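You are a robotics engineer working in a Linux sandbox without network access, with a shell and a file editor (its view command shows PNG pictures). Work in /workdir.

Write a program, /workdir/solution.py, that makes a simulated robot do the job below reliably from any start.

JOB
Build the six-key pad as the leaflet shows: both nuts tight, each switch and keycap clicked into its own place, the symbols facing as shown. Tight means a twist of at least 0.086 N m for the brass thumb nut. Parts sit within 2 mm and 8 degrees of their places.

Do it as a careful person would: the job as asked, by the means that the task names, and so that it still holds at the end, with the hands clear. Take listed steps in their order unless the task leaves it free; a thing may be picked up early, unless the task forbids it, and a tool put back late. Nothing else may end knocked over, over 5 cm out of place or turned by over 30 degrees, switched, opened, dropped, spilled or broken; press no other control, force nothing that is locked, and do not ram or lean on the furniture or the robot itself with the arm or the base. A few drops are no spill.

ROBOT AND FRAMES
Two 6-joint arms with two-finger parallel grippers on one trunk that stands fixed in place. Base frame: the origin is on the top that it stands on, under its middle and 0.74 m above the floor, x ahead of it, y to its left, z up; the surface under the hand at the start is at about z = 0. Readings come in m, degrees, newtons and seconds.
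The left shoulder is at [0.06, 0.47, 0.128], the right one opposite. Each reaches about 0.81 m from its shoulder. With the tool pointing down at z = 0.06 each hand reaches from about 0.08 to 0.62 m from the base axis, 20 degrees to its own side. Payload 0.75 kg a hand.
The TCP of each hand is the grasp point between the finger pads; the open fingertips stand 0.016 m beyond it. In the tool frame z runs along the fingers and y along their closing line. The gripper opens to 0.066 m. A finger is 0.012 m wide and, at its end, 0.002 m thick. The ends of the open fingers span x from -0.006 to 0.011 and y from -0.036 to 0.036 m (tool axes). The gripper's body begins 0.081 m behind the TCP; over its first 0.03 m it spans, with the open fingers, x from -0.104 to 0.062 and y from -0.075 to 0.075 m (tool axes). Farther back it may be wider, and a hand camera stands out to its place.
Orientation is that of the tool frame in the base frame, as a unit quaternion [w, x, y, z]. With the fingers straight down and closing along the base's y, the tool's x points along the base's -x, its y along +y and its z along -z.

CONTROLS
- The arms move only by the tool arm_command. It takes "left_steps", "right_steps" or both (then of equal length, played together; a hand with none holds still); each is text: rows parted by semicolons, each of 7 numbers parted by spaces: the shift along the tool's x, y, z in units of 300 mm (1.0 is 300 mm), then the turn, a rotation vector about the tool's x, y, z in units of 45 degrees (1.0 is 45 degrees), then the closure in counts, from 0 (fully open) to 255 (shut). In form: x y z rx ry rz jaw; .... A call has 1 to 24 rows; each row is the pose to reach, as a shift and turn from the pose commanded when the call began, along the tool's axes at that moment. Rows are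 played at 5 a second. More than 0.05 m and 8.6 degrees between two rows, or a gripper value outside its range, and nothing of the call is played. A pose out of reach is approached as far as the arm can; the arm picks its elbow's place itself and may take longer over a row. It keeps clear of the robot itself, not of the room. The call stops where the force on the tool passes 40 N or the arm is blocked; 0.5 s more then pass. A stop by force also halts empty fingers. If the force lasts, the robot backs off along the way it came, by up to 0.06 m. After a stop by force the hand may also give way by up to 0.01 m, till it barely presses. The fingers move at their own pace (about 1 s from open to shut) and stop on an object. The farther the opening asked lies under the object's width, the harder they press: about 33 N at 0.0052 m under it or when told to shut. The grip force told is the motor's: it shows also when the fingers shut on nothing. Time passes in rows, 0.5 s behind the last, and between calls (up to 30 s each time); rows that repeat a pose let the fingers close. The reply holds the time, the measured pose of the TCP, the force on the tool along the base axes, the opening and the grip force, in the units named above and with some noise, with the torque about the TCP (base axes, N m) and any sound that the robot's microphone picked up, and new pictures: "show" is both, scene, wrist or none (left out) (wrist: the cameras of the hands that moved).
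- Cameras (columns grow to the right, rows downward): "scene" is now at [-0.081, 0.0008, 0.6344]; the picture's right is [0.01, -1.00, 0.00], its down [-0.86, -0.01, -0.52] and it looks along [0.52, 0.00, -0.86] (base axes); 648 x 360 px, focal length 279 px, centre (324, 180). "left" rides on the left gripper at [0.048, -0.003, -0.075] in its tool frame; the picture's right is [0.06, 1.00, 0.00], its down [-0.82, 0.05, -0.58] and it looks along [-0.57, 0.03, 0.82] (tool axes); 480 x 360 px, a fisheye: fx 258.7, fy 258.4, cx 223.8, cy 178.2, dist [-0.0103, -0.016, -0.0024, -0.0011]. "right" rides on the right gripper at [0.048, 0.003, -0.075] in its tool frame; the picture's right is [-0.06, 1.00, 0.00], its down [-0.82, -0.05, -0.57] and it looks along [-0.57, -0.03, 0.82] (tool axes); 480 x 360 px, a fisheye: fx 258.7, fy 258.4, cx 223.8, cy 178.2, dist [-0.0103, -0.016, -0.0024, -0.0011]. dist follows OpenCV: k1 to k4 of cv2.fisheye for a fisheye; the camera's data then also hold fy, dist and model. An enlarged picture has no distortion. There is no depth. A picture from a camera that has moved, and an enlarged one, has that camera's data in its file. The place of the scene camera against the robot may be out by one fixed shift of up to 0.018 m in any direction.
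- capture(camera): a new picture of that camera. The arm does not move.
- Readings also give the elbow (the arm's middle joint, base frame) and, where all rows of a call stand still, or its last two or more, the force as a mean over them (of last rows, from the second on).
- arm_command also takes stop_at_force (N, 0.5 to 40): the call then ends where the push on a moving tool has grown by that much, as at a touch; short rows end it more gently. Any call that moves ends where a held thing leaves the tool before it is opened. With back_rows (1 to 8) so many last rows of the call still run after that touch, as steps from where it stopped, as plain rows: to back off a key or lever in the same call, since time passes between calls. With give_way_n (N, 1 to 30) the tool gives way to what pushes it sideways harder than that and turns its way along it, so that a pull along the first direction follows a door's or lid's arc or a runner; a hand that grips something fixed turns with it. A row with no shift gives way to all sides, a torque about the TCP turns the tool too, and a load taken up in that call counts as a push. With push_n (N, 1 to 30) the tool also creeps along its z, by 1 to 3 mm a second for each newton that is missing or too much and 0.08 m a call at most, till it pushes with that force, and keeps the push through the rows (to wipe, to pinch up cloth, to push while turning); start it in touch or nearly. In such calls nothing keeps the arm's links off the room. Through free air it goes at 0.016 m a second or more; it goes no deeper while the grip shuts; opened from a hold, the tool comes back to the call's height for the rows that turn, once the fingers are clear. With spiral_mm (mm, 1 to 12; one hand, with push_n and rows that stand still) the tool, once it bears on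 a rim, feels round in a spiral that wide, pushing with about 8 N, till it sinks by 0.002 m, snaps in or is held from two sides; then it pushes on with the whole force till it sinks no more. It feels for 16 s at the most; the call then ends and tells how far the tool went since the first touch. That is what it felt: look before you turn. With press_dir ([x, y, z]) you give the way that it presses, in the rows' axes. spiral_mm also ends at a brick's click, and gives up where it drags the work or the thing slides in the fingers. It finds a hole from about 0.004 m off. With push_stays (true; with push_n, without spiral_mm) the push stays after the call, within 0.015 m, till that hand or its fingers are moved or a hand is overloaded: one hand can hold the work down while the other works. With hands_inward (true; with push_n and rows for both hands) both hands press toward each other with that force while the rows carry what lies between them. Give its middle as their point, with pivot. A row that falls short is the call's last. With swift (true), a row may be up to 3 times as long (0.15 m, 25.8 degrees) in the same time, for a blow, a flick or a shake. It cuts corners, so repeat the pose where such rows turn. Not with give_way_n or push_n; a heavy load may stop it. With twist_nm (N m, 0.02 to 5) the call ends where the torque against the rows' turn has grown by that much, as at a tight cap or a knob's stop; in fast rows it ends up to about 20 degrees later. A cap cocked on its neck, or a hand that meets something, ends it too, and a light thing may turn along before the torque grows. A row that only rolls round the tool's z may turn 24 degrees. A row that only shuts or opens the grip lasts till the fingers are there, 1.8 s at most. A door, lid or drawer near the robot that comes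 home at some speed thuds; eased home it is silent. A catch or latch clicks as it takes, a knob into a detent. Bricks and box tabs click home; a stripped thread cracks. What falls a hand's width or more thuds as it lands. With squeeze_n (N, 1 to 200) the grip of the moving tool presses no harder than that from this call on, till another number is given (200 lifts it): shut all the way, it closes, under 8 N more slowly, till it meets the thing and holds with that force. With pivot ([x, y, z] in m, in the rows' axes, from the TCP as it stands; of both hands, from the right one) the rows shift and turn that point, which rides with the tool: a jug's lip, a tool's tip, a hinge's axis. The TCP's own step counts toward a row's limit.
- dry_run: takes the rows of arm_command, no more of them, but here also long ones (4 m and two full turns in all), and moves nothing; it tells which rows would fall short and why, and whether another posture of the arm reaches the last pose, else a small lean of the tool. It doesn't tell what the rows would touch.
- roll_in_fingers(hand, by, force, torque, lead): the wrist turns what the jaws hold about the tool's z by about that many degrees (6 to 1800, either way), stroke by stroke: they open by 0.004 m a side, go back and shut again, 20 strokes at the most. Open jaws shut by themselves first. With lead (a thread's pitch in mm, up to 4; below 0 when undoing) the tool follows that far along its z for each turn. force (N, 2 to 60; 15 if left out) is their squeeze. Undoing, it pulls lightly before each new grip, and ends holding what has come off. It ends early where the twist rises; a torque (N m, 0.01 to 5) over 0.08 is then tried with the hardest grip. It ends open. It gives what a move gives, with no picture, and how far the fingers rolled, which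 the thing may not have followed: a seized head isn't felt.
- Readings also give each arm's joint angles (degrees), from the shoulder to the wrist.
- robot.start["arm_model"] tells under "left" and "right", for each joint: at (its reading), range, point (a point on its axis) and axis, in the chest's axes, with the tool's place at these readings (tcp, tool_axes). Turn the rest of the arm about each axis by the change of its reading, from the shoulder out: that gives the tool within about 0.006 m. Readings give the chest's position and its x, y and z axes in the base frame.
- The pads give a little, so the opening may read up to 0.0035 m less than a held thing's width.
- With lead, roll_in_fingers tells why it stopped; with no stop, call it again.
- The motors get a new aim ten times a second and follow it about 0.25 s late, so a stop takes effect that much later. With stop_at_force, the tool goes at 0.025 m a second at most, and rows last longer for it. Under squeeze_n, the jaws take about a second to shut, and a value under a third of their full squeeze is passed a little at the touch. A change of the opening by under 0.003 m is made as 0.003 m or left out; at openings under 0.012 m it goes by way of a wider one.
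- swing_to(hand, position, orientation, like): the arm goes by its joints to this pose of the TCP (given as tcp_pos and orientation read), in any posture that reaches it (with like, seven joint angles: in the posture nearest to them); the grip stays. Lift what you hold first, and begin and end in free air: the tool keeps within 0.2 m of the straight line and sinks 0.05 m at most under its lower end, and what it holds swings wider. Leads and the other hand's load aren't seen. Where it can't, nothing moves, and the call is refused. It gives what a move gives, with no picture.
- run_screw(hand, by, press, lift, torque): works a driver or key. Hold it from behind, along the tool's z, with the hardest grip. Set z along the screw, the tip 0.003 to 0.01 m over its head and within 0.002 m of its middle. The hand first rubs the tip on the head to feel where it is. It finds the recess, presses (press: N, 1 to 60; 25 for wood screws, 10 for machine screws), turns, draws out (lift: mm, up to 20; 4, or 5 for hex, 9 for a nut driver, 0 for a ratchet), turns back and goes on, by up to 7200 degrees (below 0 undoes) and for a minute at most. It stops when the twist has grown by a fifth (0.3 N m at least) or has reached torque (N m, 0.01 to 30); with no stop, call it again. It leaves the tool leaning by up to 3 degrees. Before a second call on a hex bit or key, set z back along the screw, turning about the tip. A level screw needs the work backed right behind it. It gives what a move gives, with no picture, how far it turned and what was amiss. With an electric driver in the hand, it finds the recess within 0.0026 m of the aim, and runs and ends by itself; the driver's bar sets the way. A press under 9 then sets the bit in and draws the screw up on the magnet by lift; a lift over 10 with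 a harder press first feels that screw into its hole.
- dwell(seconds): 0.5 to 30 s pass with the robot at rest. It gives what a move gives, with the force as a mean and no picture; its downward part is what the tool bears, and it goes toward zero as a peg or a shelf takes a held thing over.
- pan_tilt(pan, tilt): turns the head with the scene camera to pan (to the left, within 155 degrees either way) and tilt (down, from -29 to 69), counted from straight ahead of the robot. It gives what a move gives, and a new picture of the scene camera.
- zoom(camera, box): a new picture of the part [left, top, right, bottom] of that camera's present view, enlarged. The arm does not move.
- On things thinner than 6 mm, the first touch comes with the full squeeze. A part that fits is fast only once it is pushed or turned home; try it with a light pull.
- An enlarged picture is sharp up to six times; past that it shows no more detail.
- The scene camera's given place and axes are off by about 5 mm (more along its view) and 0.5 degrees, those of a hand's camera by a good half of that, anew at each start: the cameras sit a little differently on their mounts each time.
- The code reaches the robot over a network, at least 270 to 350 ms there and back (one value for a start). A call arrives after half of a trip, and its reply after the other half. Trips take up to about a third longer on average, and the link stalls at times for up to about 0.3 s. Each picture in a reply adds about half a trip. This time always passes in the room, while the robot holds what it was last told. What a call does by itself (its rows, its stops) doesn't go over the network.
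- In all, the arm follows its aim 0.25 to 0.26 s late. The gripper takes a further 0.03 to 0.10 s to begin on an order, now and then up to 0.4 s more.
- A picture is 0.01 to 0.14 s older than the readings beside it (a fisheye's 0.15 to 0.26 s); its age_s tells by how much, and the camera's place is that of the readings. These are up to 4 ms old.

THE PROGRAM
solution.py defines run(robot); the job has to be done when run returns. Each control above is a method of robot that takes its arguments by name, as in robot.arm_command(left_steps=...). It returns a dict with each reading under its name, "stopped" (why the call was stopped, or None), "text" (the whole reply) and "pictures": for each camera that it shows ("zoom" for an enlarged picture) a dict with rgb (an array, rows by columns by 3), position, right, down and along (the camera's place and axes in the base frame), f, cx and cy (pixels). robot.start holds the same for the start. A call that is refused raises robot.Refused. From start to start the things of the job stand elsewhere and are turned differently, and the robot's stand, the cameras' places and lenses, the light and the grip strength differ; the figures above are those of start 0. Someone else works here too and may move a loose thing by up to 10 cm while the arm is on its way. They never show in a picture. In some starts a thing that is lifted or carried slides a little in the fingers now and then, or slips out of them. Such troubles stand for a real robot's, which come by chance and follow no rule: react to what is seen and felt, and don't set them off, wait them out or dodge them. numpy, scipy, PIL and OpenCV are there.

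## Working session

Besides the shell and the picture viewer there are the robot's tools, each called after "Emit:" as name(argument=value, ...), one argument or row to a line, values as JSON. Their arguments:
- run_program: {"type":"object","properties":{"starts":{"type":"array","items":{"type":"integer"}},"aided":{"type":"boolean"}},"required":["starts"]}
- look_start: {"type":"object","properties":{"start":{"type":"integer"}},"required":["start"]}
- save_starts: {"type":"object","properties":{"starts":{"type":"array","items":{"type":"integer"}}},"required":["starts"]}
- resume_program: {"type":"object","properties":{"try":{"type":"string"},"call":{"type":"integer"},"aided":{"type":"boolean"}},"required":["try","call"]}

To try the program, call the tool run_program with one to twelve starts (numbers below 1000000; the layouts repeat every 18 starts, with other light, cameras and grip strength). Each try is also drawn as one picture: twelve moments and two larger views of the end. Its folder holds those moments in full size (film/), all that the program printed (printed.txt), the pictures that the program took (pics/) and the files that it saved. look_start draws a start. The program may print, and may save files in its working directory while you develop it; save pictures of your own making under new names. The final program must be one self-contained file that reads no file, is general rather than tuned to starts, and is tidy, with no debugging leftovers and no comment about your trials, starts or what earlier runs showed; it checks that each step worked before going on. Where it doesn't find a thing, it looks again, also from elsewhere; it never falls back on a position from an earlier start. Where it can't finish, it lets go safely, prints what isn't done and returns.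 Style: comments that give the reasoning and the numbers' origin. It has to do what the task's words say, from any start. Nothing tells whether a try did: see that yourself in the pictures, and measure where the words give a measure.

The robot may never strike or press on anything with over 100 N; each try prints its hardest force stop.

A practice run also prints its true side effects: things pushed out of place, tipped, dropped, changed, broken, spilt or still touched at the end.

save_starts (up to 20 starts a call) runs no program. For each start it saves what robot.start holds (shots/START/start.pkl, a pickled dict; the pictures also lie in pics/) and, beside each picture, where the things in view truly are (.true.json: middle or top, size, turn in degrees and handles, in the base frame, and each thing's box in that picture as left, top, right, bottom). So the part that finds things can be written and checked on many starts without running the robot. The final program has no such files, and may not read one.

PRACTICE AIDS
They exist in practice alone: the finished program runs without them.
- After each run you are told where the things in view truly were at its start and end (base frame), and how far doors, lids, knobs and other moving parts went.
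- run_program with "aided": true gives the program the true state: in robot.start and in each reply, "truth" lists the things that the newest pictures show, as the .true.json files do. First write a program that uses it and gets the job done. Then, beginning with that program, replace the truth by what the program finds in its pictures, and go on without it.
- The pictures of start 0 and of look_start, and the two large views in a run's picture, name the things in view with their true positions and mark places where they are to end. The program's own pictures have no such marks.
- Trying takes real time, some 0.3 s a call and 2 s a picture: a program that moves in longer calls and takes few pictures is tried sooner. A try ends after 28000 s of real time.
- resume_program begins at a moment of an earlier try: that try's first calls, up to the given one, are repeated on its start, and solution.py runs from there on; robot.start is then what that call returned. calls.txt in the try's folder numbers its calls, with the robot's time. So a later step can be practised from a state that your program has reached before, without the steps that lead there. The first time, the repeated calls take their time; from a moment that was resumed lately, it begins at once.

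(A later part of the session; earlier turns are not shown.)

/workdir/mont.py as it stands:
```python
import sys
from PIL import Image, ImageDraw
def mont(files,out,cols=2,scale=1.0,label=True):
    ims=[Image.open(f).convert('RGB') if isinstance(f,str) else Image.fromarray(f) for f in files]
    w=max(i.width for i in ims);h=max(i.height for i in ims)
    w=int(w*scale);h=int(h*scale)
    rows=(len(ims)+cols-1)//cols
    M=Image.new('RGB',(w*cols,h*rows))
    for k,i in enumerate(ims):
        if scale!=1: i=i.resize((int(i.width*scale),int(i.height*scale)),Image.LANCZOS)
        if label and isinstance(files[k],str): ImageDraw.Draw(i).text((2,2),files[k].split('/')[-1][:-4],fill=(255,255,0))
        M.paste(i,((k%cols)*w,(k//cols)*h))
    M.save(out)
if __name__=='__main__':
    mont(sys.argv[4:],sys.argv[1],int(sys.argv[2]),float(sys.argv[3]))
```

Emit:
run_program(
  starts=[262,312,313,314,315,316,317,318,319,320,321,322],
)

```text
start 262: the program ran to its end; ended at 2445 s after 1713 calls; force stops 0; side effects: none; picture: runs/059_start262/film.png
truly, at the start (base frame, m): keypad base middle [0.308, 0.095, 0.016], turned -90.0 degrees; keypad circuit board middle [0.367, 0.305, 0.016], turned -90.0 degrees; switch plate middle [0.402, -0.097, 0.003], turned -85.0 degrees; brass thumb nut middle [0.384, 0.106, 0.006], turned 49.0 degrees; brass thumb nut middle [0.419, 0.19, 0.006], turned -56.0 degrees; red key switch middle [0.119, 0.34, 0.008], turned 75.0 degrees; yellow key switch middle [0.305, 0.261, 0.008], turned -94.0 degrees; blue key switch middle [0.224, 0.023, 0.008], turned -158.0 degrees; brown key switch middle [0.101, 0.073, 0.008], turned 113.0 degrees; green key switch middle [0.039, 0.155, 0.008], turned -86.0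 degrees; purple key switch middle [0.179, 0.414, 0.008], turned 82.0 degrees; white keycap middle [0.322, -0.048, 0.006], turned 170.0 degrees; teal keycap middle [0.269, -0.132, 0.006], turned 174.0 degrees; grey keycap middle [0.361, -0.284, 0.006], turned -32.0 degrees; orange keycap middle [0.042, -0.145, 0.006], turned 21.0 degrees; black keycap middle [0.178, -0.117, 0.006], turned -114.0 degrees
truly, at the end (base frame, m): keypad base middle [0.306, 0.098, 0.016], turned -90.0 degrees; keypad circuit board middle [0.315, 0.098, 0.021], turned -90.0 degrees; switch plate middle [0.306, 0.098, 0.023], turned -90.0 degrees; brass thumb nut middle [0.306, 0.173, 0.032], turned -140.0 degrees; brass thumb nut middle [0.305, 0.023, 0.032], turned 53.0 degrees; red key switch middle [0.306, 0.145, 0.027], turned 90.0 degrees; yellow key switch middle [0.306, 0.126, 0.027], turned 90.0 degrees; blue key switch middle [0.306, 0.107, 0.027], turned 90.0 degrees; brown key switch middle [0.306, 0.088, 0.027], turned 90.0 degrees; purple key switch middle [0.305, 0.05, 0.027], turned 90.0 degrees; white keycap middle [0.306, 0.145, 0.037], turned -90.0 degrees; teal keycap middle [0.306, 0.126, 0.037], turned -90.0 degrees; grey keycap middle [0.306, 0.107, 0.037], turned -90.0 degrees; orange keycap middle [0.306, 0.088, 0.037], turned 0.0 degrees; black keycap middle [0.306, 0.069, 0.037], turned -90.0 degrees; pink keycap middle [0.305, 0.05, 0.037], turned 0.0 degrees
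The pad is built.

start 312: the program ran to its end; ended at 2598 s after 1700 calls; force stops 0; side effects: none; picture: runs/059_start312/film.png
truly, at the start (base frame, m): keypad base middle [0.312, 0.134, 0.016], turned 14.0 degrees; keypad circuit board middle [0.36, 0.318, 0.016], turned -90.0 degrees; switch plate middle [0.315, -0.192, 0.003], turned -87.0 degrees; brass thumb nut middle [0.247, 0.026, 0.006], turned -158.0 degrees; brass thumb nut middle [0.119, 0.175, 0.006], turned -67.0 degrees; red key switch middle [0.252, -0.098, 0.008], turned 130.0 degrees; yellow key switch middle [0.109, 0.317, 0.008], turned -101.0 degrees; blue key switch middle [0.451, 0.159, 0.008], turned 37.0 degrees; brown key switch middle [0.414, 0.004, 0.008], turned -58.0 degrees; green key switch middle [0.051, 0.107, 0.008], turned -139.0 degrees; purple key switch middle [0.163, 0.3, 0.008], turned -128.0 degrees; white keycap middle [0.178, 0.053, 0.006], turned -162.0 degrees; teal keycap middle [0.259, -0.143, 0.006], turned -127.0 degrees; grey keycap middle [0.31, -0.008, 0.006], turned -22.0 degrees; orange keycap middle [0.138, -0.191, 0.006], turned 65.0 degrees; black keycap middle [0.197, 0.012, 0.006], turned -29.0 degrees
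truly, at the end (base frame, m): keypad base middle [0.31, 0.137, 0.016], turned 14.0 degrees; keypad circuit board middle [0.307, 0.146, 0.021], turned 14.0 degrees; switch plate middle [0.309, 0.137, 0.023], turned 14.0 degrees; brass thumb nut middle [0.238, 0.118, 0.032], turned 3.0 degrees; brass thumb nut middle [0.383, 0.156, 0.032], turned 125.0 degrees; red key switch middle [0.263, 0.126, 0.027], turned 14.0 degrees; yellow key switch middle [0.282, 0.13, 0.027], turned -166.0 degrees; blue key switch middle [0.3, 0.135, 0.027], turned -166.0 degrees; brown key switch middle [0.319, 0.14, 0.027], turned 14.0 degrees; purple key switch middle [0.356, 0.149, 0.027], turned -166.0 degrees; white keycap middle [0.263, 0.126, 0.037], turned 15.0 degrees; teal keycap middle [0.282, 0.13, 0.037], turned 14.0 degrees; grey keycap middle [0.3, 0.135, 0.037], turned 14.0 degrees; orange keycap middle [0.319, 0.14, 0.037], turned -166.0 degrees; black keycap middle [0.337, 0.144, 0.037], turned 14.0 degrees; pink keycap middle [0.356, 0.149, 0.037], turned -76.0 degrees
The pad is built.

start 313: the program ran to its end; ended at 2339 s after 1473 calls; force stops 0; side effects: none; picture: runs/059_start313/film.png
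truly, at the start (base frame, m): keypad base middle [0.203, -0.013, 0.016], turned 47.0 degrees; keypad circuit board middle [0.349, 0.221, 0.016], turned -85.0 degrees; switch plate middle [0.305, -0.286, 0.003], turned -73.0 degrees; brass thumb nut middle [0.367, -0.064, 0.006], turned -33.0 degrees; brass thumb nut middle [0.046, 0.131, 0.006], turned -114.0 degrees; red key switch middle [0.337, 0.019, 0.008], turned -83.0 degrees; yellow key switch middle [0.435, 0.215, 0.008], turned -20.0 degrees; blue key switch middle [0.372, 0.058, 0.008], turned -143.0 degrees; brown key switch middle [0.39, -0.011, 0.008], turned -86.0 degrees; green key switch middle [0.441, 0.1, 0.008], turned 99.0 degrees; purple key switch middle [0.186, 0.113, 0.008], turned -32.0 degrees; white keycap middle [0.413, -0.112, 0.006], turned -14.0 degrees; teal keycap middle [0.217, -0.138, 0.006], turned 93.0 degrees; grey keycap middle [0.101, -0.334, 0.006], turned -95.0 degrees; orange keycap middle [0.311, -0.434, 0.006], turned -66.0 degrees; black keycap middle [0.261, -0.156, 0.006], turned 17.0 degrees
truly, at the end (base frame, m): keypad base middle [0.203, -0.01, 0.016], turned 48.0 degrees; keypad circuit board middle [0.197, -0.004, 0.021], turned 48.0 degrees; switch plate middle [0.203, -0.01, 0.023], turned 48.0 degrees; brass thumb nut middle [0.153, -0.066, 0.032], turned 155.0 degrees; brass thumb nut middle [0.253, 0.046, 0.032], turned 60.0 degrees; red key switch middle [0.172, -0.045, 0.027], turned -132.0 degrees; yellow key switch middle [0.184, -0.031, 0.027], turned -42.0 degrees; blue key switch middle [0.197, -0.017, 0.027], turned 48.0 degrees; brown key switch middle [0.21, -0.003, 0.027], turned -132.0 degrees; green key switch middle [0.222, 0.012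, 0.027], turned -41.0 degrees; purple key switch middle [0.235, 0.026, 0.027], turned 48.0 degrees; white keycap middle [0.172, -0.045, 0.037], turned 49.0 degrees; teal keycap middle [0.184, -0.031, 0.037], turned 48.0 degrees; grey keycap middle [0.197, -0.017, 0.037], turned 48.0 degrees; orange keycap middle [0.21, -0.003, 0.037], turned -42.0 degrees; black keycap middle [0.222, 0.012, 0.037], turned 48.0 degrees
The pad is built.

start 314: the program ran to its end; ended at 2530 s after 1627 calls; force stops 0; side effects: none; picture: runs/059_start314/film.png
truly, at the start (base frame, m): keypad base middle [0.19, 0.08, 0.016], turned 20.0 degrees; keypad circuit board middle [0.358, 0.193, 0.016], turned -92.0 degrees; switch plate middle [0.316, -0.209, 0.003], turned -90.0 degrees; brass thumb nut middle [0.15, 0.294, 0.006], turned -166.0 degrees; brass thumb nut middle [0.147, -0.245, 0.006], turned -153.0 degrees; red key switch middle [0.31, -0.055, 0.008], turned 111.0 degrees; yellow key switch middle [0.16, 0.232, 0.008], turned 141.0 degrees; blue key switch middle [0.459, 0.29, 0.008], turned 165.0 degrees; brown key switch middle [0.271, -0.058, 0.008], turned 21.0 degrees; green key switch middle [0.438, 0.193, 0.008], turned 109.0 degrees; purple key switch middle [0.159, -0.018, 0.008], turned -170.0 degrees; white keycap middle [0.164, -0.121, 0.006], turned -19.0 degrees; teal keycap middle [0.258, -0.204, 0.006], turned -64.0 degrees; grey keycap middle [0.136, -0.058, 0.006], turned 83.0 degrees; orange keycap middle [0.423, -0.023, 0.006], turned 54.0 degrees; black keycap middle [0.265, -0.128, 0.006], turned -125.0 degrees
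truly, at the end (base frame, m): keypad base middle [0.188, 0.084, 0.016], turned 21.0 degrees; keypad circuit board middle [0.185, 0.093, 0.021], turned 21.0 degrees; switch plate middle [0.188, 0.084, 0.023], turned 21.0 degrees; brass thumb nut middle [0.258, 0.111, 0.032], turned -21.0 degrees; brass thumb nut middle [0.118, 0.057, 0.032], turned 31.0 degrees; red key switch middle [0.144, 0.067, 0.027], turned -159.0 degrees; yellow key switch middle [0.162, 0.074, 0.027], turned 21.0 degrees; blue key switch middle [0.179, 0.081, 0.027], turned 21.0 degrees; brown key switch middle [0.197, 0.088, 0.027], turned -159.0 degrees; green key switch middle [0.215, 0.095, 0.027], turned -159.0 degrees; white keycap middle [0.144, 0.067, 0.037], turned 21.0 degrees; teal keycap middle [0.162, 0.074, 0.037], turned 21.0 degrees; grey keycap middle [0.179, 0.081, 0.037], turned 21.0 degrees; orange keycap middle [0.197, 0.088, 0.037], turned 22.0 degrees; black keycap middle [0.215, 0.095, 0.037], turned -159.0 degrees; pink keycap middle [0.233, 0.101, 0.037], turned -69.0 degrees
The pad is built.

start 315: the program ran to its end; ended at 2644 s after 1728 calls; force stops 0; side effects: none; picture: runs/059_start315/film.png
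truly, at the start (base frame, m): keypad base middle [0.273, 0.075, 0.016], turned -90.0 degrees; keypad circuit board middle [0.332, 0.358, 0.016], turned -84.0 degrees; switch plate middle [0.378, -0.169, 0.017], turned -90.0 degrees; brass thumb nut middle [0.173, 0.361, 0.006], turned -132.0 degrees; brass thumb nut middle [0.234, -0.163, 0.006], turned 49.0 degrees; red key switch middle [0.133, 0.119, 0.008], turned 160.0 degrees; yellow key switch middle [0.175, 0.151, 0.008], turned 61.0 degrees; brown key switch middle [0.141, 0.198, 0.008], turned 156.0 degrees; green key switch middle [0.346, 0.171, 0.008], turned 172.0 degrees; purple key switch middle [0.097, 0.202, 0.008], turned 115.0 degrees; white keycap middle [0.193, -0.125, 0.006], turned 93.0 degrees; teal keycap middle [0.376, 0.032, 0.006], turned 149.0 degrees; grey keycap middle [0.163, -0.251, 0.006], turned 140.0 degrees; orange keycap middle [0.439, 0.043, 0.006], turned -175.0 degrees; black keycap middle [0.189, -0.074, 0.006], turned 109.0 degrees; pink keycap middle [0.219, -0.233, 0.006], turned 41.0 degrees
truly, at the end (base frame, m): keypad base middle [0.275, 0.074, 0.016], turned -90.0 degrees; keypad circuit board middle [0.284, 0.075, 0.021], turned -90.0 degrees; switch plate middle [0.275, 0.075, 0.023], turned -90.0 degrees; brass thumb nut middle [0.275, -0.001, 0.032], turned 7.0 degrees; brass thumb nut middle [0.275, 0.149, 0.032], turned -154.0 degrees; red key switch middle [0.275, 0.123, 0.027], turned 90.0 degrees; yellow key switch middle [0.275, 0.104, 0.027], turned 90.0 degrees; brown key switch middle [0.275, 0.065, 0.027], turned 90.0 degrees; green key switch middle [0.275, 0.046, 0.027], turned 90.0 degrees; purple key switch middle [0.275, 0.027, 0.027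], turned 90.0 degrees; white keycap middle [0.275, 0.123, 0.037], turned -90.0 degrees; teal keycap middle [0.275, 0.104, 0.037], turned -90.0 degrees; grey keycap middle [0.275, 0.085, 0.037], turned -90.0 degrees; orange keycap middle [0.275, 0.065, 0.037], turned 180.0 degrees; black keycap middle [0.275, 0.046, 0.037], turned 90.0 degrees; pink keycap middle [0.275, 0.027, 0.037], turned 90.0 degrees
The orange keycap: it is not home.
The pad is built.

start 316: the program ran to its end; ended at 2763 s after 1836 calls; force stops 0; side effects: none; picture: runs/059_start316/film.png
truly, at the start (base frame, m): keypad base middle [0.308, 0.095, 0.016], turned -90.0 degrees; keypad circuit board middle [0.367, 0.305, 0.016], turned -90.0 degrees; switch plate middle [0.402, -0.097, 0.003], turned -85.0 degrees; brass thumb nut middle [0.384, 0.106, 0.006], turned 49.0 degrees; brass thumb nut middle [0.419, 0.19, 0.006], turned -56.0 degrees; red key switch middle [0.119, 0.34, 0.008], turned 75.0 degrees; yellow key switch middle [0.305, 0.261, 0.008], turned -94.0 degrees; blue key switch middle [0.224, 0.023, 0.008], turned -158.0 degrees; brown key switch middle [0.101, 0.073, 0.008], turned 113.0 degrees; green key switch middle [0.039, 0.155, 0.008], turned -86.0 degrees; purple key switch middle [0.179, 0.414, 0.008], turned 82.0 degrees; white keycap middle [0.322, -0.048, 0.006], turned 170.0 degrees; teal keycap middle [0.269, -0.132, 0.006], turned 174.0 degrees; grey keycap middle [0.361, -0.284, 0.006], turned -32.0 degrees; orange keycap middle [0.042, -0.145, 0.006], turned 21.0 degrees; black keycap middle [0.178, -0.117, 0.006], turned -114.0 degrees
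truly, at the end (base frame, m): keypad base middle [0.305, 0.097, 0.016], turned -91.0 degrees; keypad circuit board middle [0.314, 0.098, 0.021], turned -91.0 degrees; switch plate middle [0.305, 0.098, 0.023], turned -91.0 degrees; brass thumb nut middle [0.306, 0.172, 0.032], turned 178.0 degrees; brass thumb nut middle [0.304, 0.022, 0.032], turned 58.0 degrees; red key switch middle [0.306, 0.146, 0.027], turned 89.0 degrees; yellow key switch middle [0.305, 0.127, 0.027], turned 89.0 degrees; blue key switch middle [0.305, 0.108, 0.027], turned 89.0 degrees; brown key switch middle [0.305, 0.089, 0.027], turned 89.0 degrees; purple key switch middle [0.304, 0.05, 0.027], turned 89.0 degrees; white keycap middle [0.306, 0.146, 0.037], turned -91.0 degrees; teal keycap middle [0.305, 0.127, 0.037], turned -91.0 degrees; grey keycap middle [0.305, 0.108, 0.037], turned -91.0 degrees; orange keycap middle [0.305, 0.089, 0.037], turned -1.0 degrees; black keycap middle [0.304, 0.069, 0.037], turned -92.0 degrees; pink keycap middle [0.304, 0.05, 0.037], turned -2.0 degrees
The pad is built.

start 317: the program ran to its end; ended at 2541 s after 1617 calls; force stops 0; side effects: none; picture: runs/059_start317/film.png
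truly, at the start (base frame, m): keypad base middle [0.295, 0.007, 0.016], turned -113.0 degrees; keypad circuit board middle [0.352, 0.29, 0.014], turned -97.0 degrees; switch plate middle [0.428, -0.2, 0.003], turned -102.0 degrees; brass thumb nut middle [0.428, -0.03, 0.006], turned 93.0 degrees; brass thumb nut middle [0.141, 0.179, 0.006], turned 35.0 degrees; red key switch middle [0.185, 0.335, 0.008], turned -174.0 degrees; yellow key switch middle [0.337, 0.166, 0.008], turned 180.0 degrees; blue key switch middle [0.124, 0.267, 0.008], turned -176.0 degrees; brown key switch middle [0.025, 0.252, 0.008], turned 135.0 degrees; green key switch middle [0.416, 0.119, 0.008], turned -100.0 degrees; purple key switch middle [0.154, 0.102, 0.008], turned -33.0 degrees; white keycap middle [0.184, -0.268, 0.006], turned 67.0 degrees; teal keycap middle [0.248, -0.272, 0.006], turned 32.0 degrees; grey keycap middle [0.165, -0.21, 0.006], turned -41.0 degrees; orange keycap middle [0.182, 0.026, 0.006], turned -13.0 degrees; black keycap middle [0.182, -0.123, 0.006], turned 119.0 degrees
truly, at the end (base frame, m): keypad base middle [0.29, 0.01, 0.016], turned -112.0 degrees; keypad circuit board middle [0.299, 0.006, 0.021], turned -112.0 degrees; switch plate middle [0.29, 0.01, 0.023], turned -112.0 degrees; brass thumb nut middle [0.262, -0.059, 0.032], turned -123.0 degrees; brass thumb nut middle [0.318, 0.08, 0.032], turned -174.0 degrees; red key switch middle [0.308, 0.054, 0.027], turned 68.0 degrees; yellow key switch middle [0.301, 0.036, 0.027], turned 68.0 degrees; blue key switch middle [0.294, 0.019, 0.027], turned 68.0 degrees; green key switch middle [0.28, -0.017, 0.027], turned -112.0 degrees; purple key switch middle [0.273, -0.035, 0.027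], turned 159.0 degrees; white keycap middle [0.308, 0.054, 0.037], turned -112.0 degrees; teal keycap middle [0.301, 0.036, 0.037], turned -111.0 degrees; grey keycap middle [0.294, 0.019, 0.037], turned -111.0 degrees; orange keycap middle [0.287, 0.001, 0.037], turned -22.0 degrees; black keycap middle [0.28, -0.017, 0.037], turned 68.0 degrees; pink keycap middle [0.273, -0.035, 0.037], turned -111.0 degrees
The circuit board: stopped in row 11 (left hand): the held thing left the tool; the commanded pose is now the measured one.
The brown switch: stopped in row 21 (left hand): the held thing left the tool; the commanded pose is now the measured one.
The pad is built.

start 318: the program ran to its end; ended at 2953 s after 2089 calls; force stops 0; side effects: none; picture: runs/059_start318/film.png
truly, at the start (base frame, m): keypad base middle [0.177, 0.006, 0.016], turned -175.0 degrees; keypad circuit board middle [0.366, 0.277, 0.016], turned -76.0 degrees; switch plate middle [0.36, -0.222, 0.017], turned -89.0 degrees; brass thumb nut middle [0.307, -0.022, 0.006], turned 119.0 degrees; brass thumb nut middle [0.147, 0.151, 0.006], turned 54.0 degrees; red key switch middle [0.133, 0.364, 0.008], turned -118.0 degrees; yellow key switch middle [0.119, 0.311, 0.008], turned 156.0 degrees; blue key switch middle [0.389, 0.091, 0.008], turned 24.0 degrees; brown key switch middle [0.23, 0.136, 0.008], turned 80.0 degrees; green key switch middle [0.152, 0.114, 0.008], turned 96.0 degrees; purple key switch middle [0.348, 0.13, 0.008], turned -68.0 degrees; white keycap middle [0.368, -0.085, 0.006], turned 38.0 degrees; teal keycap middle [0.201, -0.217, 0.006], turned -85.0 degrees; grey keycap middle [0.427, -0.066, 0.006], turned 117.0 degrees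; orange keycap middle [0.144, -0.212, 0.006], turned -60.0 degrees; black keycap middle [0.162, -0.15, 0.006], turned -17.0 degrees
truly, at the end (base frame, m): keypad base middle [0.176, 0.006, 0.016], turned -173.0 degrees; keypad circuit board middle [0.177, -0.003, 0.021], turned -173.0 degrees; switch plate middle [0.176, 0.006, 0.023], turned -173.0 degrees; brass thumb nut middle [0.101, -0.003, 0.032], turned 91.0 degrees; brass thumb nut middle [0.25, 0.015, 0.032], turned -132.0 degrees; red key switch middle [0.223, 0.011, 0.027], turned -173.0 degrees; yellow key switch middle [0.204, 0.009, 0.027], turned -173.0 degrees; blue key switch middle [0.185, 0.007, 0.027], turned 7.0 degrees; brown key switch middle [0.166, 0.004, 0.027], turned -173.0 degrees; green key switch middle [0.147, 0.002, 0.027], turned -173.0 degrees; purple key switch middle [0.128, 0.0, 0.027], turned -173.0 degrees; white keycap middle [0.223, 0.011, 0.037], turned -173.0 degrees; teal keycap middle [0.204, 0.009, 0.037], turned -173.0 degrees; grey keycap middle [0.185, 0.007, 0.037], turned -173.0 degrees; orange keycap middle [0.166, 0.004, 0.037], turned -83.0 degrees; black keycap middle [0.147, 0.002, 0.037], turned -173.0 degrees
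The red switch: the fingers do not get round it.
The pad is built.

start 319: the program ran to its end; ended at 666 s after 453 calls; force stops 0; side effects: none; picture: runs/059_start319/film.png
truly, at the start (base frame, m): keypad base middle [0.183, 0.006, 0.016], turned -120.0 degrees; keypad circuit board middle [0.335, 0.252, 0.016], turned -91.0 degrees; switch plate middle [0.308, -0.205, 0.017], turned -90.0 degrees; brass thumb nut middle [0.392, 0.152, 0.006], turned -130.0 degrees; brass thumb nut middle [0.048, 0.184, 0.006], turned -178.0 degrees; red key switch middle [0.379, 0.019, 0.008], turned -49.0 degrees; yellow key switch middle [0.303, 0.392, 0.008], turned 6.0 degrees; blue key switch middle [0.231, -0.126, 0.008], turned 50.0 degrees; brown key switch middle [0.361, 0.096, 0.008], turned 150.0 degrees; green key switch middle [0.264, 0.15, 0.008], turned -101.0 degrees; purple key switch middle [0.024, 0.221, 0.008], turned 154.0 degrees; white keycap middle [0.416, -0.191, 0.006], turned 74.0 degrees; teal keycap middle [0.196, -0.294, 0.006], turned 46.0 degrees; grey keycap middle [0.068, 0.094, 0.006], turned -164.0 degrees; orange keycap middle [0.141, -0.162, 0.006], turned -54.0 degrees; black keycap middle [0.324, -0.035, 0.006], turned 67.0 degrees
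truly, at the end (base frame, m): keypad base middle [0.186, 0.014, 0.016], turned -119.0 degrees; keypad circuit board middle [0.195, 0.012, 0.021], turned -119.0 degrees; switch plate middle [0.186, 0.014, 0.023], turned -119.0 degrees; brass thumb nut middle [0.392, 0.152, 0.006], turned -130.0 degrees; brass thumb nut middle [0.223, 0.079, 0.034], turned 104.0 degrees; red key switch middle [0.379, 0.019, 0.008], turned -49.0 degrees; yellow key switch middle [0.303, 0.392, 0.008], turned 6.0 degrees; blue key switch middle [0.231, -0.126, 0.008], turned 50.0 degrees; brown key switch middle [0.361, 0.096, 0.008], turned 150.0 degrees; green key switch middle [0.264, 0.15, 0.008], turned -101.0 degrees; purple key switch middle [0.024, 0.221, 0.008], turned 154.0 degrees; white keycap middle [0.416, -0.191, 0.006], turned 74.0 degrees; teal keycap middle [0.196, -0.294, 0.006], turned 46.0 degrees; grey keycap middle [0.068, 0.094, 0.006], turned -164.0 degrees; orange keycap middle [0.141, -0.162, 0.006], turned -54.0 degrees; black keycap middle [0.324, -0.035, 0.006], turned 67.0 degrees
Giving up: the circuit board is stuck askew on its studs.
Not fitted: left thumb nut, right thumb nut, red switch, yellow switch, blue switch, brown switch, green switch, purple switch, white keycap, teal keycap, grey keycap, orange keycap, black keycap, pink keycap.

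start 320: the program ran to its end; ended at 2380 s after 1620 calls; force stops 0; side effects: none; picture: runs/059_start320/film.png
truly, at the start (base frame, m): keypad base middle [0.28, -0.069, 0.016], turned 4.0 degrees; keypad circuit board middle [0.362, 0.144, 0.016], turned -95.0 degrees; switch plate middle [0.39, -0.278, 0.013], turned -102.0 degrees; brass thumb nut middle [0.41, -0.086, 0.006], turned 136.0 degrees; brass thumb nut middle [0.199, -0.162, 0.006], turned 96.0 degrees; red key switch middle [0.113, 0.166, 0.008], turned -47.0 degrees; yellow key switch middle [0.199, 0.271, 0.008], turned 149.0 degrees; blue key switch middle [0.11, 0.079, 0.008], turned -88.0 degrees; brown key switch middle [0.11, 0.016, 0.008], turned -169.0 degrees; green key switch middle [0.465, 0.297, 0.008], turned -88.0 degrees; purple key switch middle [0.251, 0.088, 0.008], turned -7.0 degrees; white keycap middle [0.119, -0.242, 0.006], turned 161.0 degrees; teal keycap middle [0.166, 0.006, 0.006], turned 81.0 degrees; grey keycap middle [0.422, 0.063, 0.006], turned -16.0 degrees; orange keycap middle [0.277, -0.383, 0.006], turned 79.0 degrees; black keycap middle [0.269, -0.306, 0.006], turned -56.0 degrees
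truly, at the end (base frame, m): keypad base middle [0.279, -0.074, 0.016], turned 3.0 degrees; keypad circuit board middle [0.279, -0.065, 0.021], turned 3.0 degrees; switch plate middle [0.279, -0.074, 0.023], turned 3.0 degrees; brass thumb nut middle [0.204, -0.078, 0.032], turned -32.0 degrees; brass thumb nut middle [0.354, -0.07, 0.032], turned -123.0 degrees; red key switch middle [0.231, -0.076, 0.027], turned 3.0 degrees; yellow key switch middle [0.25, -0.076, 0.027], turned 3.0 degrees; blue key switch middle [0.269, -0.075, 0.027], turned -177.0 degrees; brown key switch middle [0.289, -0.074, 0.027], turned -177.0 degrees; green key switch middle [0.308, -0.073, 0.027], turned 3.0 degrees; purple key switch middle [0.327, -0.072, 0.027], turned 3.0 degrees; white keycap middle [0.231, -0.076, 0.037], turned 3.0 degrees; teal keycap middle [0.25, -0.076, 0.037], turned 3.0 degrees; grey keycap middle [0.269, -0.075, 0.037], turned 3.0 degrees; orange keycap middle [0.289, -0.074, 0.037], turned 93.0 degrees; black keycap middle [0.308, -0.073, 0.037], turned -177.0 degrees
The brown switch: stopped in row 3 (right hand): the held thing left the tool; the commanded pose is now the measured one.
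The pad is built.

start 321: the program ran to its end; ended at 2357 s after 1525 calls; force stops 0; side effects: none; picture: runs/059_start321/film.png
truly, at the start (base frame, m): keypad base middle [0.265, 0.011, 0.016], turned -88.0 degrees; keypad circuit board middle [0.36, 0.226, 0.016], turned -91.0 degrees; switch plate middle [0.348, -0.218, 0.017], turned -89.0 degrees; brass thumb nut middle [0.435, -0.025, 0.006], turned 0.0 degrees; brass thumb nut middle [0.355, -0.023, 0.006], turned 155.0 degrees; red key switch middle [0.169, 0.346, 0.008], turned -101.0 degrees; yellow key switch middle [0.19, 0.146, 0.008], turned -99.0 degrees; blue key switch middle [0.341, 0.387, 0.008], turned 75.0 degrees; brown key switch middle [0.179, -0.024, 0.008], turned 49.0 degrees; green key switch middle [0.371, 0.08, 0.008], turned 54.0 degrees; purple key switch middle [0.416, 0.201, 0.008], turned -38.0 degrees; white keycap middle [0.225, -0.154, 0.006], turned 2.0 degrees; teal keycap middle [0.17, -0.273, 0.006], turned -116.0 degrees; grey keycap middle [0.207, -0.227, 0.006], turned -130.0 degrees; orange keycap middle [0.388, -0.095, 0.006], turned -50.0 degrees; black keycap middle [0.132, 0.075, 0.006], turned 134.0 degrees
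truly, at the end (base frame, m): keypad base middle [0.262, 0.009, 0.016], turned -89.0 degrees; keypad circuit board middle [0.271, 0.01, 0.021], turned -89.0 degrees; switch plate middle [0.262, 0.01, 0.023], turned -89.0 degrees; brass thumb nut middle [0.263, -0.066, 0.032], turned 139.0 degrees; brass thumb nut middle [0.26, 0.084, 0.032], turned -40.0 degrees; red key switch middle [0.261, 0.058, 0.027], turned 91.0 degrees; yellow key switch middle [0.261, 0.039, 0.027], turned 91.0 degrees; blue key switch middle [0.261, 0.02, 0.027], turned 91.0 degrees; brown key switch middle [0.262, 0.0, 0.027], turned -179.0 degrees; green key switch middle [0.262, -0.019, 0.027], turned 91.0 degrees; purple key switch middle [0.263, -0.038, 0.027], turned 91.0 degrees; white keycap middle [0.261, 0.058, 0.037], turned -89.0 degrees; teal keycap middle [0.261, 0.039, 0.037], turned -89.0 degrees; grey keycap middle [0.261, 0.02, 0.037], turned -89.0 degrees; orange keycap middle [0.262, 0.0, 0.037], turned 1.0 degrees; black keycap middle [0.262, -0.019, 0.037], turned 91.0 degrees
The pad is built.

start 322: the program ran to its end; ended at 2273 s after 1503 calls; force stops 0; side effects: none; picture: runs/059_start322/film.png
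truly, at the start (base frame, m): keypad base middle [0.298, -0.034, 0.016], turned -93.0 degrees; keypad circuit board middle [0.368, 0.225, 0.016], turned -85.0 degrees; switch plate middle [0.308, -0.288, 0.003], turned -84.0 degrees; brass thumb nut middle [0.398, -0.104, 0.006], turned -26.0 degrees; brass thumb nut middle [0.167, 0.054, 0.006], turned 82.0 degrees; red key switch middle [0.104, -0.06, 0.008], turned -46.0 degrees; yellow key switch middle [0.38, 0.021, 0.008], turned -125.0 degrees; blue key switch middle [0.125, 0.257, 0.008], turned 45.0 degrees; brown key switch middle [0.417, 0.097, 0.008], turned -48.0 degrees; green key switch middle [0.452, 0.153, 0.008], turned -54.0 degrees; purple key switch middle [0.376, -0.063, 0.008], turned -149.0 degrees; white keycap middle [0.197, -0.267, 0.006], turned -106.0 degrees; teal keycap middle [0.223, -0.053, 0.006], turned -124.0 degrees; grey keycap middle [0.24, -0.211, 0.006], turned -27.0 degrees; black keycap middle [0.435, -0.113, 0.006], turned 88.0 degrees; pink keycap middle [0.12, -0.125, 0.006], turned 155.0 degrees
truly, at the end (base frame, m): keypad base middle [0.294, -0.035, 0.016], turned -93.0 degrees; keypad circuit board middle [0.303, -0.035, 0.021], turned -93.0 degrees; switch plate middle [0.294, -0.035, 0.023], turned -93.0 degrees; brass thumb nut middle [0.298, 0.04, 0.032], turned 142.0 degrees; brass thumb nut middle [0.291, -0.11, 0.032], turned -164.0 degrees; yellow key switch middle [0.296, -0.007, 0.027], turned -93.0 degrees; blue key switch middle [0.295, -0.026, 0.027], turned 87.0 degrees; brown key switch middle [0.294, -0.045, 0.027], turned -93.0 degrees; green key switch middle [0.293, -0.064, 0.027], turned 87.0 degrees; purple key switch middle [0.292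, -0.083, 0.027], turned -93.0 degrees; white keycap middle [0.297, 0.013, 0.037], turned -93.0 degrees; teal keycap middle [0.296, -0.007, 0.037], turned -93.0 degrees; grey keycap middle [0.295, -0.026, 0.037], turned -93.0 degrees; orange keycap middle [0.294, -0.045, 0.037], turned -3.0 degrees; black keycap middle [0.293, -0.064, 0.037], turned 87.0 degrees; pink keycap middle [0.292, -0.083, 0.037], turned 177.0 degrees
The pad is built.
```

```bash
cd /workdir; ls runs/059_start319/pics/*.png | wc -l; grep -n "zoom\|capture" runs/059_start319/calls.txt | awk '{printf "%s:%s:%s ",$1,$2,$4}' | sed 's/[0-9]*:\([0-9]*\):/\1:/g' | fold -w 200; echo; ls runs/059_start319/pics/*.png | xargs -n1 basename | tr '\n' ' ' | fold -w 200; cat dev/e8.py dev/e9.py | head -80
```

```text
131
6:11.4:capture 7:12.0:zoom 8:12.5:zoom 9:13.0:zoom 10:13.5:zoom 11:14.1:zoom 12:14.6:zoom 13:15.1:zoom 14:15.6:zoom 15:16.2:zoom 18:21.3:zoom 22:28.6:zoom 25:33.5:zoom 28:39.7:zoom 31:44.8:zoom 35:53.
9:zoom 38:58.8:zoom 41:64.8:zoom 44:70.4:zoom 49:81.0:zoom 53:88.5:zoom 56:93.8:zoom 59:100.9:zoom 62:106.7:zoom 66:116.8:zoom 69:122.6:zoom 72:129.3:zoom 75:135.7:zoom 79:150.6:capture 80:151.1:zoom 
81:151.6:zoom 82:152.2:zoom 83:152.7:zoom 84:153.2:zoom 85:153.7:zoom 86:154.2:zoom 87:154.7:zoom 88:155.2:zoom 89:167.4:capture 90:167.9:zoom 91:168.5:zoom 92:169.0:zoom 93:169.5:zoom 94:170.0:zoom 9
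5:170.5:zoom 96:171.1:zoom 97:171.6:zoom 98:172.1:zoom 102:183.0:zoom 105:187.1:zoom 113:198.1:zoom 116:204.6:zoom 117:205.5:zoom 120:209.3:zoom 121:210.1:zoom 130:222.3:zoom 131:223.1:zoom 143:238.8:
zoom 144:239.9:zoom 146:245.7:capture 147:246.2:zoom 148:246.7:zoom 149:247.3:zoom 150:247.8:zoom 151:248.4:zoom 152:248.9:zoom 153:249.4:zoom 154:249.9:zoom 155:250.4:zoom 159:260.2:zoom 162:264.2:zo
om 174:279.8:zoom 177:286.3:zoom 178:287.1:zoom 181:290.6:zoom 182:291.4:zoom 195:308.2:zoom 196:309.1:zoom 206:322.7:zoom 207:323.6:zoom 209:329.5:capture 210:330.0:zoom 211:330.5:zoom 212:331.0:zoom
 213:331.5:zoom 214:332.1:zoom 215:332.6:zoom 216:333.1:zoom 217:333.6:zoom 218:334.1:zoom 222:347.0:zoom 225:353.3:zoom 233:363.7:zoom 237:374.4:zoom 238:375.2:zoom 241:379.1:zoom 242:379.9:zoom 248:
387.7:zoom 249:388.4:zoom 260:408.1:zoom 261:409.2:zoom 272:428.4:zoom 273:429.6:zoom 287:453.1:zoom 288:454.2:zoom 298:466.6:zoom 299:467.7:zoom 306:484.5:zoom 307:485.4:zoom 310:488.7:zoom 317:497.7
:zoom 318:498.5:zoom 336:521.3:zoom 337:522.1:zoom 340:525.2:zoom 347:534.0:zoom 348:534.9:zoom 373:565.1:zoom 374:566.0:zoom 377:569.0:zoom 388:583.1:zoom 389:584.0:zoom 415:615.2:zoom 416:616.0:zoom
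 419:619.1:zoom 426:628.4:zoom 427:629.2:zoom 
000_left.png 000_right.png 000_scene.png 001_scene.png 007_scene.png 008_zoom.png 009_zoom.png 010_zoom.png 011_zoom.png 012_zoom.png 013_zoom.png 014_zoom.png 015_zoom.png 016_zoom.png 020_zoom.png 0
25_zoom.png 029_zoom.png 033_zoom.png 037_zoom.png 042_zoom.png 046_zoom.png 050_zoom.png 054_zoom.png 060_zoom.png 066_zoom.png 070_zoom.png 074_zoom.png 078_zoom.png 083_zoom.png 087_zoom.png 091_zo
om.png 095_zoom.png 100_scene.png 101_zoom.png 102_zoom.png 103_zoom.png 104_zoom.png 105_zoom.png 106_zoom.png 107_zoom.png 108_zoom.png 109_zoom.png 110_scene.png 111_zoom.png 112_zoom.png 113_zoom.
png 114_zoom.png 115_zoom.png 116_zoom.png 117_zoom.png 118_zoom.png 119_zoom.png 124_zoom.png 128_zoom.png 137_zoom.png 140_zoom.png 141_zoom.png 145_zoom.png 146_zoom.png 156_zoom.png 157_zoom.png 1
70_zoom.png 171_zoom.png 173_scene.png 174_zoom.png 175_zoom.png 176_zoom.png 177_zoom.png 178_zoom.png 179_zoom.png 180_zoom.png 181_zoom.png 182_zoom.png 187_zoom.png 190_zoom.png 203_zoom.png 206_z
oom.png 207_zoom.png 211_zoom.png 212_zoom.png 226_zoom.png 227_zoom.png 237_zoom.png 239_zoom.png 241_scene.png 242_zoom.png 243_zoom.png 244_zoom.png 245_zoom.png 246_zoom.png 247_zoom.png 248_zoom.
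png 249_zoom.png 250_zoom.png 254_zoom.png 258_zoom.png 266_zoom.png 271_zoom.png 272_zoom.png 275_zoom.png 276_zoom.png 282_zoom.png 283_zoom.png 295_zoom.png 296_zoom.png 308_zoom.png 309_zoom.png 3
24_zoom.png 325_zoom.png 336_zoom.png 337_zoom.png 345_zoom.png 346_zoom.png 349_zoom.png 356_zoom.png 357_zoom.png 376_zoom.png 377_zoom.png 380_zoom.png 387_zoom.png 388_zoom.png 414_zoom.png 415_zo
om.png 419_zoom.png 430_zoom.png 431_zoom.png 458_zoom.png 459_zoom.png 462_zoom.png 469_zoom.png 470_zoom.png """recovery of a jammed PCB, from resume 044_start202 call 200"""
from trial import *
import trial
STATE='/workdir/dev/state202.pkl'
def tr(robot,tag):
    t=robot.capture(camera='scene').get('truth'); t=t if isinstance(t,list) else t['things']
    s=[(x['name'][-5:],x['centre'],x['yaw'],x['tilt'],x['foot_top_z']) for x in t if x['name'] in('keypad base','keypad circuit board','switch plate')]
    L(tag,s); print(tag,s)
def setup(robot):
    robot.start=dict(pickle.load(open('/workdir/shots/202/start.pkl','rb')))
    job=k_job.Job(robot); room=job.room; r=robot.dwell(seconds=.5)
    for h in job.hands: h.note(r); h.order=reading(r,h.side); h.adrift=True; h.opening=h.gap
    for p in room.parts[:2]: p.mounted=True
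    if os.path.exists(STATE):
        st=pickle.load(open(STATE,'rb'))
        for h,(ch,cam) in zip(job.hands,st['hands']): h.chain,h.camera=ch,cam
        job.head.correction,job.head.centre=st['head']
        for t,T in zip([room.leaflet,room.tray,*room.stands,room.base,*room.parts],st['poses']): t.pose=T
        return job
    bare=room.base.shape; room.base.shape=room.pad(keys=False); room.base.shape.hulls=bare.hulls
    job.prepare(); room.base.shape=bare
    pickle.dump(dict(hands=[(h.chain,h.camera) for h in job.hands],head=(job.head.correction,job.head.centre),poses=[t.pose for t in [room.leaflet,room.tray,*room.stands,room.base,*room.parts]]),open(STATE,'wb'))
    return job
def over(job,board):
    grasp=best_grasp(job.hands,board,job.room.base.pose@board.seat,'move'); L('grasp',grasp.hand.side,grasp.cost,show(grasp.tool),grasp.opening)
    job.go(grasp.hand,job.room.base.pose@board.seat@grasp.tool@shift(z=-BACK),grasp.opening); return grasp
def body(robot):
    job=setup(robot); room=job.room; board,plate=room.parts[:2]
    tr(robot,'before')
    g=over(job,plate); j_skills.sight_layers(g.hand)
    for force in (25,40):
        end=copy.copy(board); end.places=[(-72,0,0,32)]; end.depths=(-1,0); end.mounted=False
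        g=over(job,end); h=g.hand
        pad=j_skills.sight_pad(h,room.parts[2])
        goal=pad@board.seat@g.tool
        h.glide(goal@shift(z=-2*MM),5*MM); h.settle(goal,.7*MM,.5*MM)
        h.grip(force); L('gap',h.gap,frc(h)); h.hold(5); L('gap',h.gap); tr(robot,'squeezed')
        h.open(g.opening); h.lift(.025); tr(robot,'after')
        g=over(job,plate); j_skills.sight_layers(g.hand); j_skills.sight_seated(g.hand,plate); plate.mounted=True
def snap(h,pt,name,m=.012):
    p=h.look([pt],m); cv2.imwrite(name+'.png',p.rgb[...,::-1])
def body2(robot):
    job=setup(robot); room=job.room; board,plate=room.parts[:2]
    tr(robot,'before')
    g=over(job,plate); h=g.hand; plate.mounted=False
    j_skills.pinch(g,plate); h.lift(.025); tr(robot,'plate up'); j_skills.sight_held(h); job.lay=0; job.lay_down(h)
    end=copy.copy(board); end.places=[(-72,0,0,32)]; end.depths=(-1,0); end.mounted=False
    g=over(job,end); h=g.hand
    pad=j_skills.sight_pad(h,room.parts[2]); tr(robot,'plate off')
    snap(h,apply(pad,(-.075,0,.021)),'left_stud'); snap(h,apply(pad,(.075,0,.021)),'right_stud')
    goal=pad@board.seat@g.tool
    h.glide(goal@shift(z=-2*MM),5*MM); h.settle(goal,.7*MM,.5*MM)
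    snap(h,apply(pad,(-.075,0,.021)),'left_stud2')
    h.grip(30); L('gap',h.gap,frc(h)); tr(robot,'held')
    for z in (2,4,6):
        h.glide(shift(z=z*MM)@goal,MM); h.rest(); L('up',frc(h),h.pose[2,3]-goal[2,3]); tr(robot,'up%d'%z); snap(h,apply(pad,(-.075,0,.021)),'up%d'%z)
    h.glide(goal,MM); h.open(g.opening); h.lift(.025); tr(robot,'after')
def body3(robot):
    job=setup(robot); room=job.room; board,plate=room.parts[:2]
    end=copy.copy(board); end.places=[(-79,0,0,32)]; end.depths=(-1,0); end.mounted=False
    g=over(job,end); h=g.hand
    pad=j_skills.sight_pad(h,room.parts[2])
    goal=pad@board.seat@g.tool
    h.glide(goal@shift(z=-2*MM),5*MM); h.settle(goal,.7*MM,.5*MM)
    h.grip(200); print('gap',h.gap,frc(h))
    for i in range(4):
        r=h.note(robot.dwell(seconds=30)); print('gap',h.gap,r['left_gripper_force'])
    tr(robot,'squeezed')
    for i in range(3):
        h.send([h.q-h.told.slack(h.q)[0]]); 
        for a in (4,-4,0): h.hold(); h.play([h.order@turn('x',a)]*2,may_stop=True)
        h.rest(); print('rocked gap',h.gap)
    tr(robot,'rocked')
    h.open(g.opening); h.lift(.025); tr(robot,'after')
"""stress: repeated descents of the plate over the studs; logs the PCB's jumps"""
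from trial import *
import e8
def pcb(hand,pad):
    pic=S['lastpic']; room=hand.room; board=room.parts[0]; under=pad@board.seat
    screen=hand.screen(under[:3,3],.1,room.base,board)
```

View /workdir/runs/059_start319/film.png

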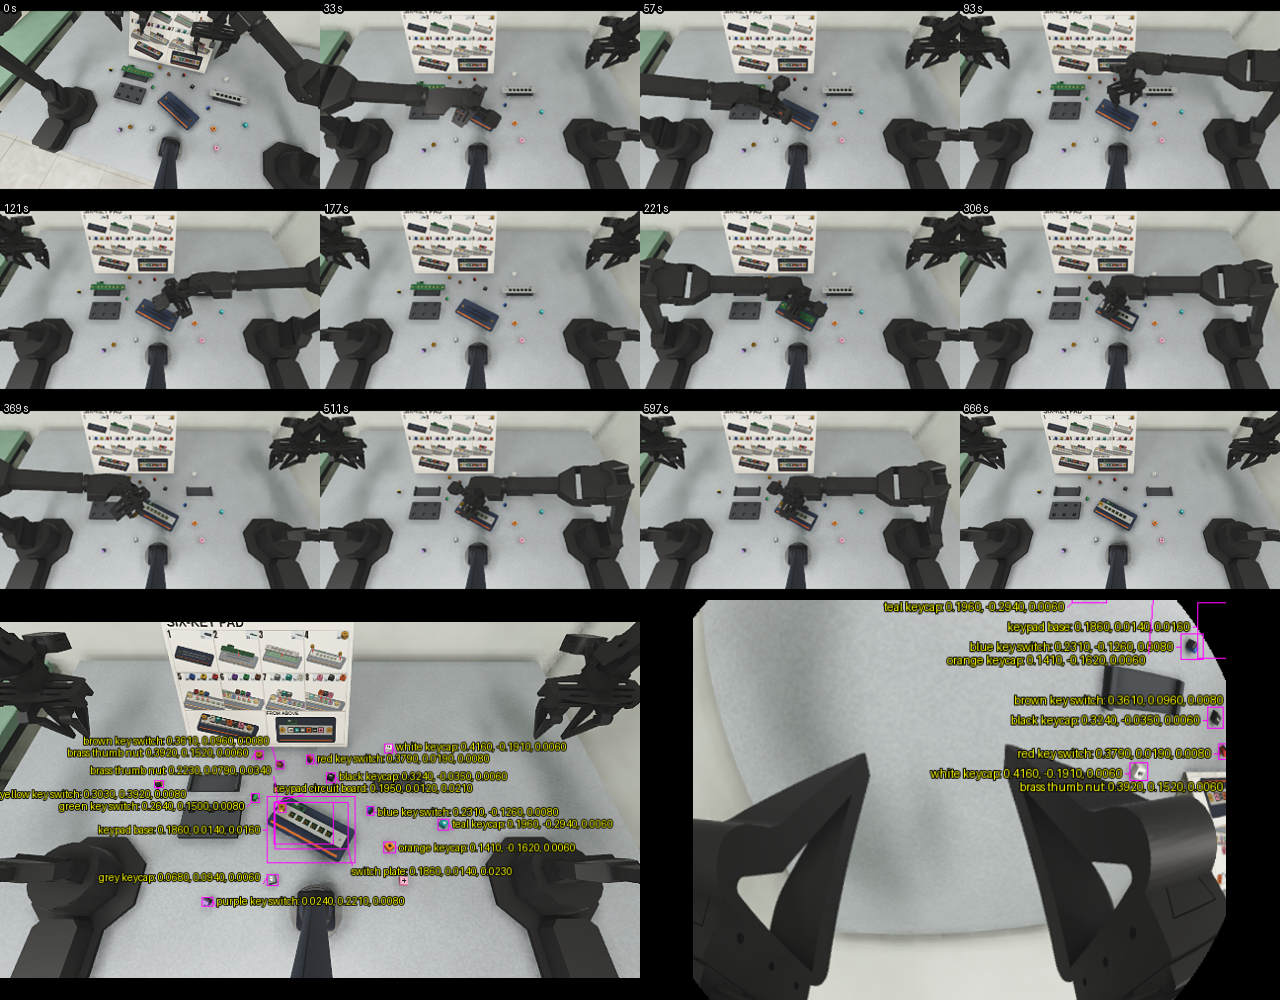

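```bash
cd /workdir && P=runs/059_start319/pics; python mont.py /tmp/m.png 4 0.8 $P/{170,171,207,212,227,237,239,272,276,283,296,349}_zoom.png
```

```text
(no output)
```

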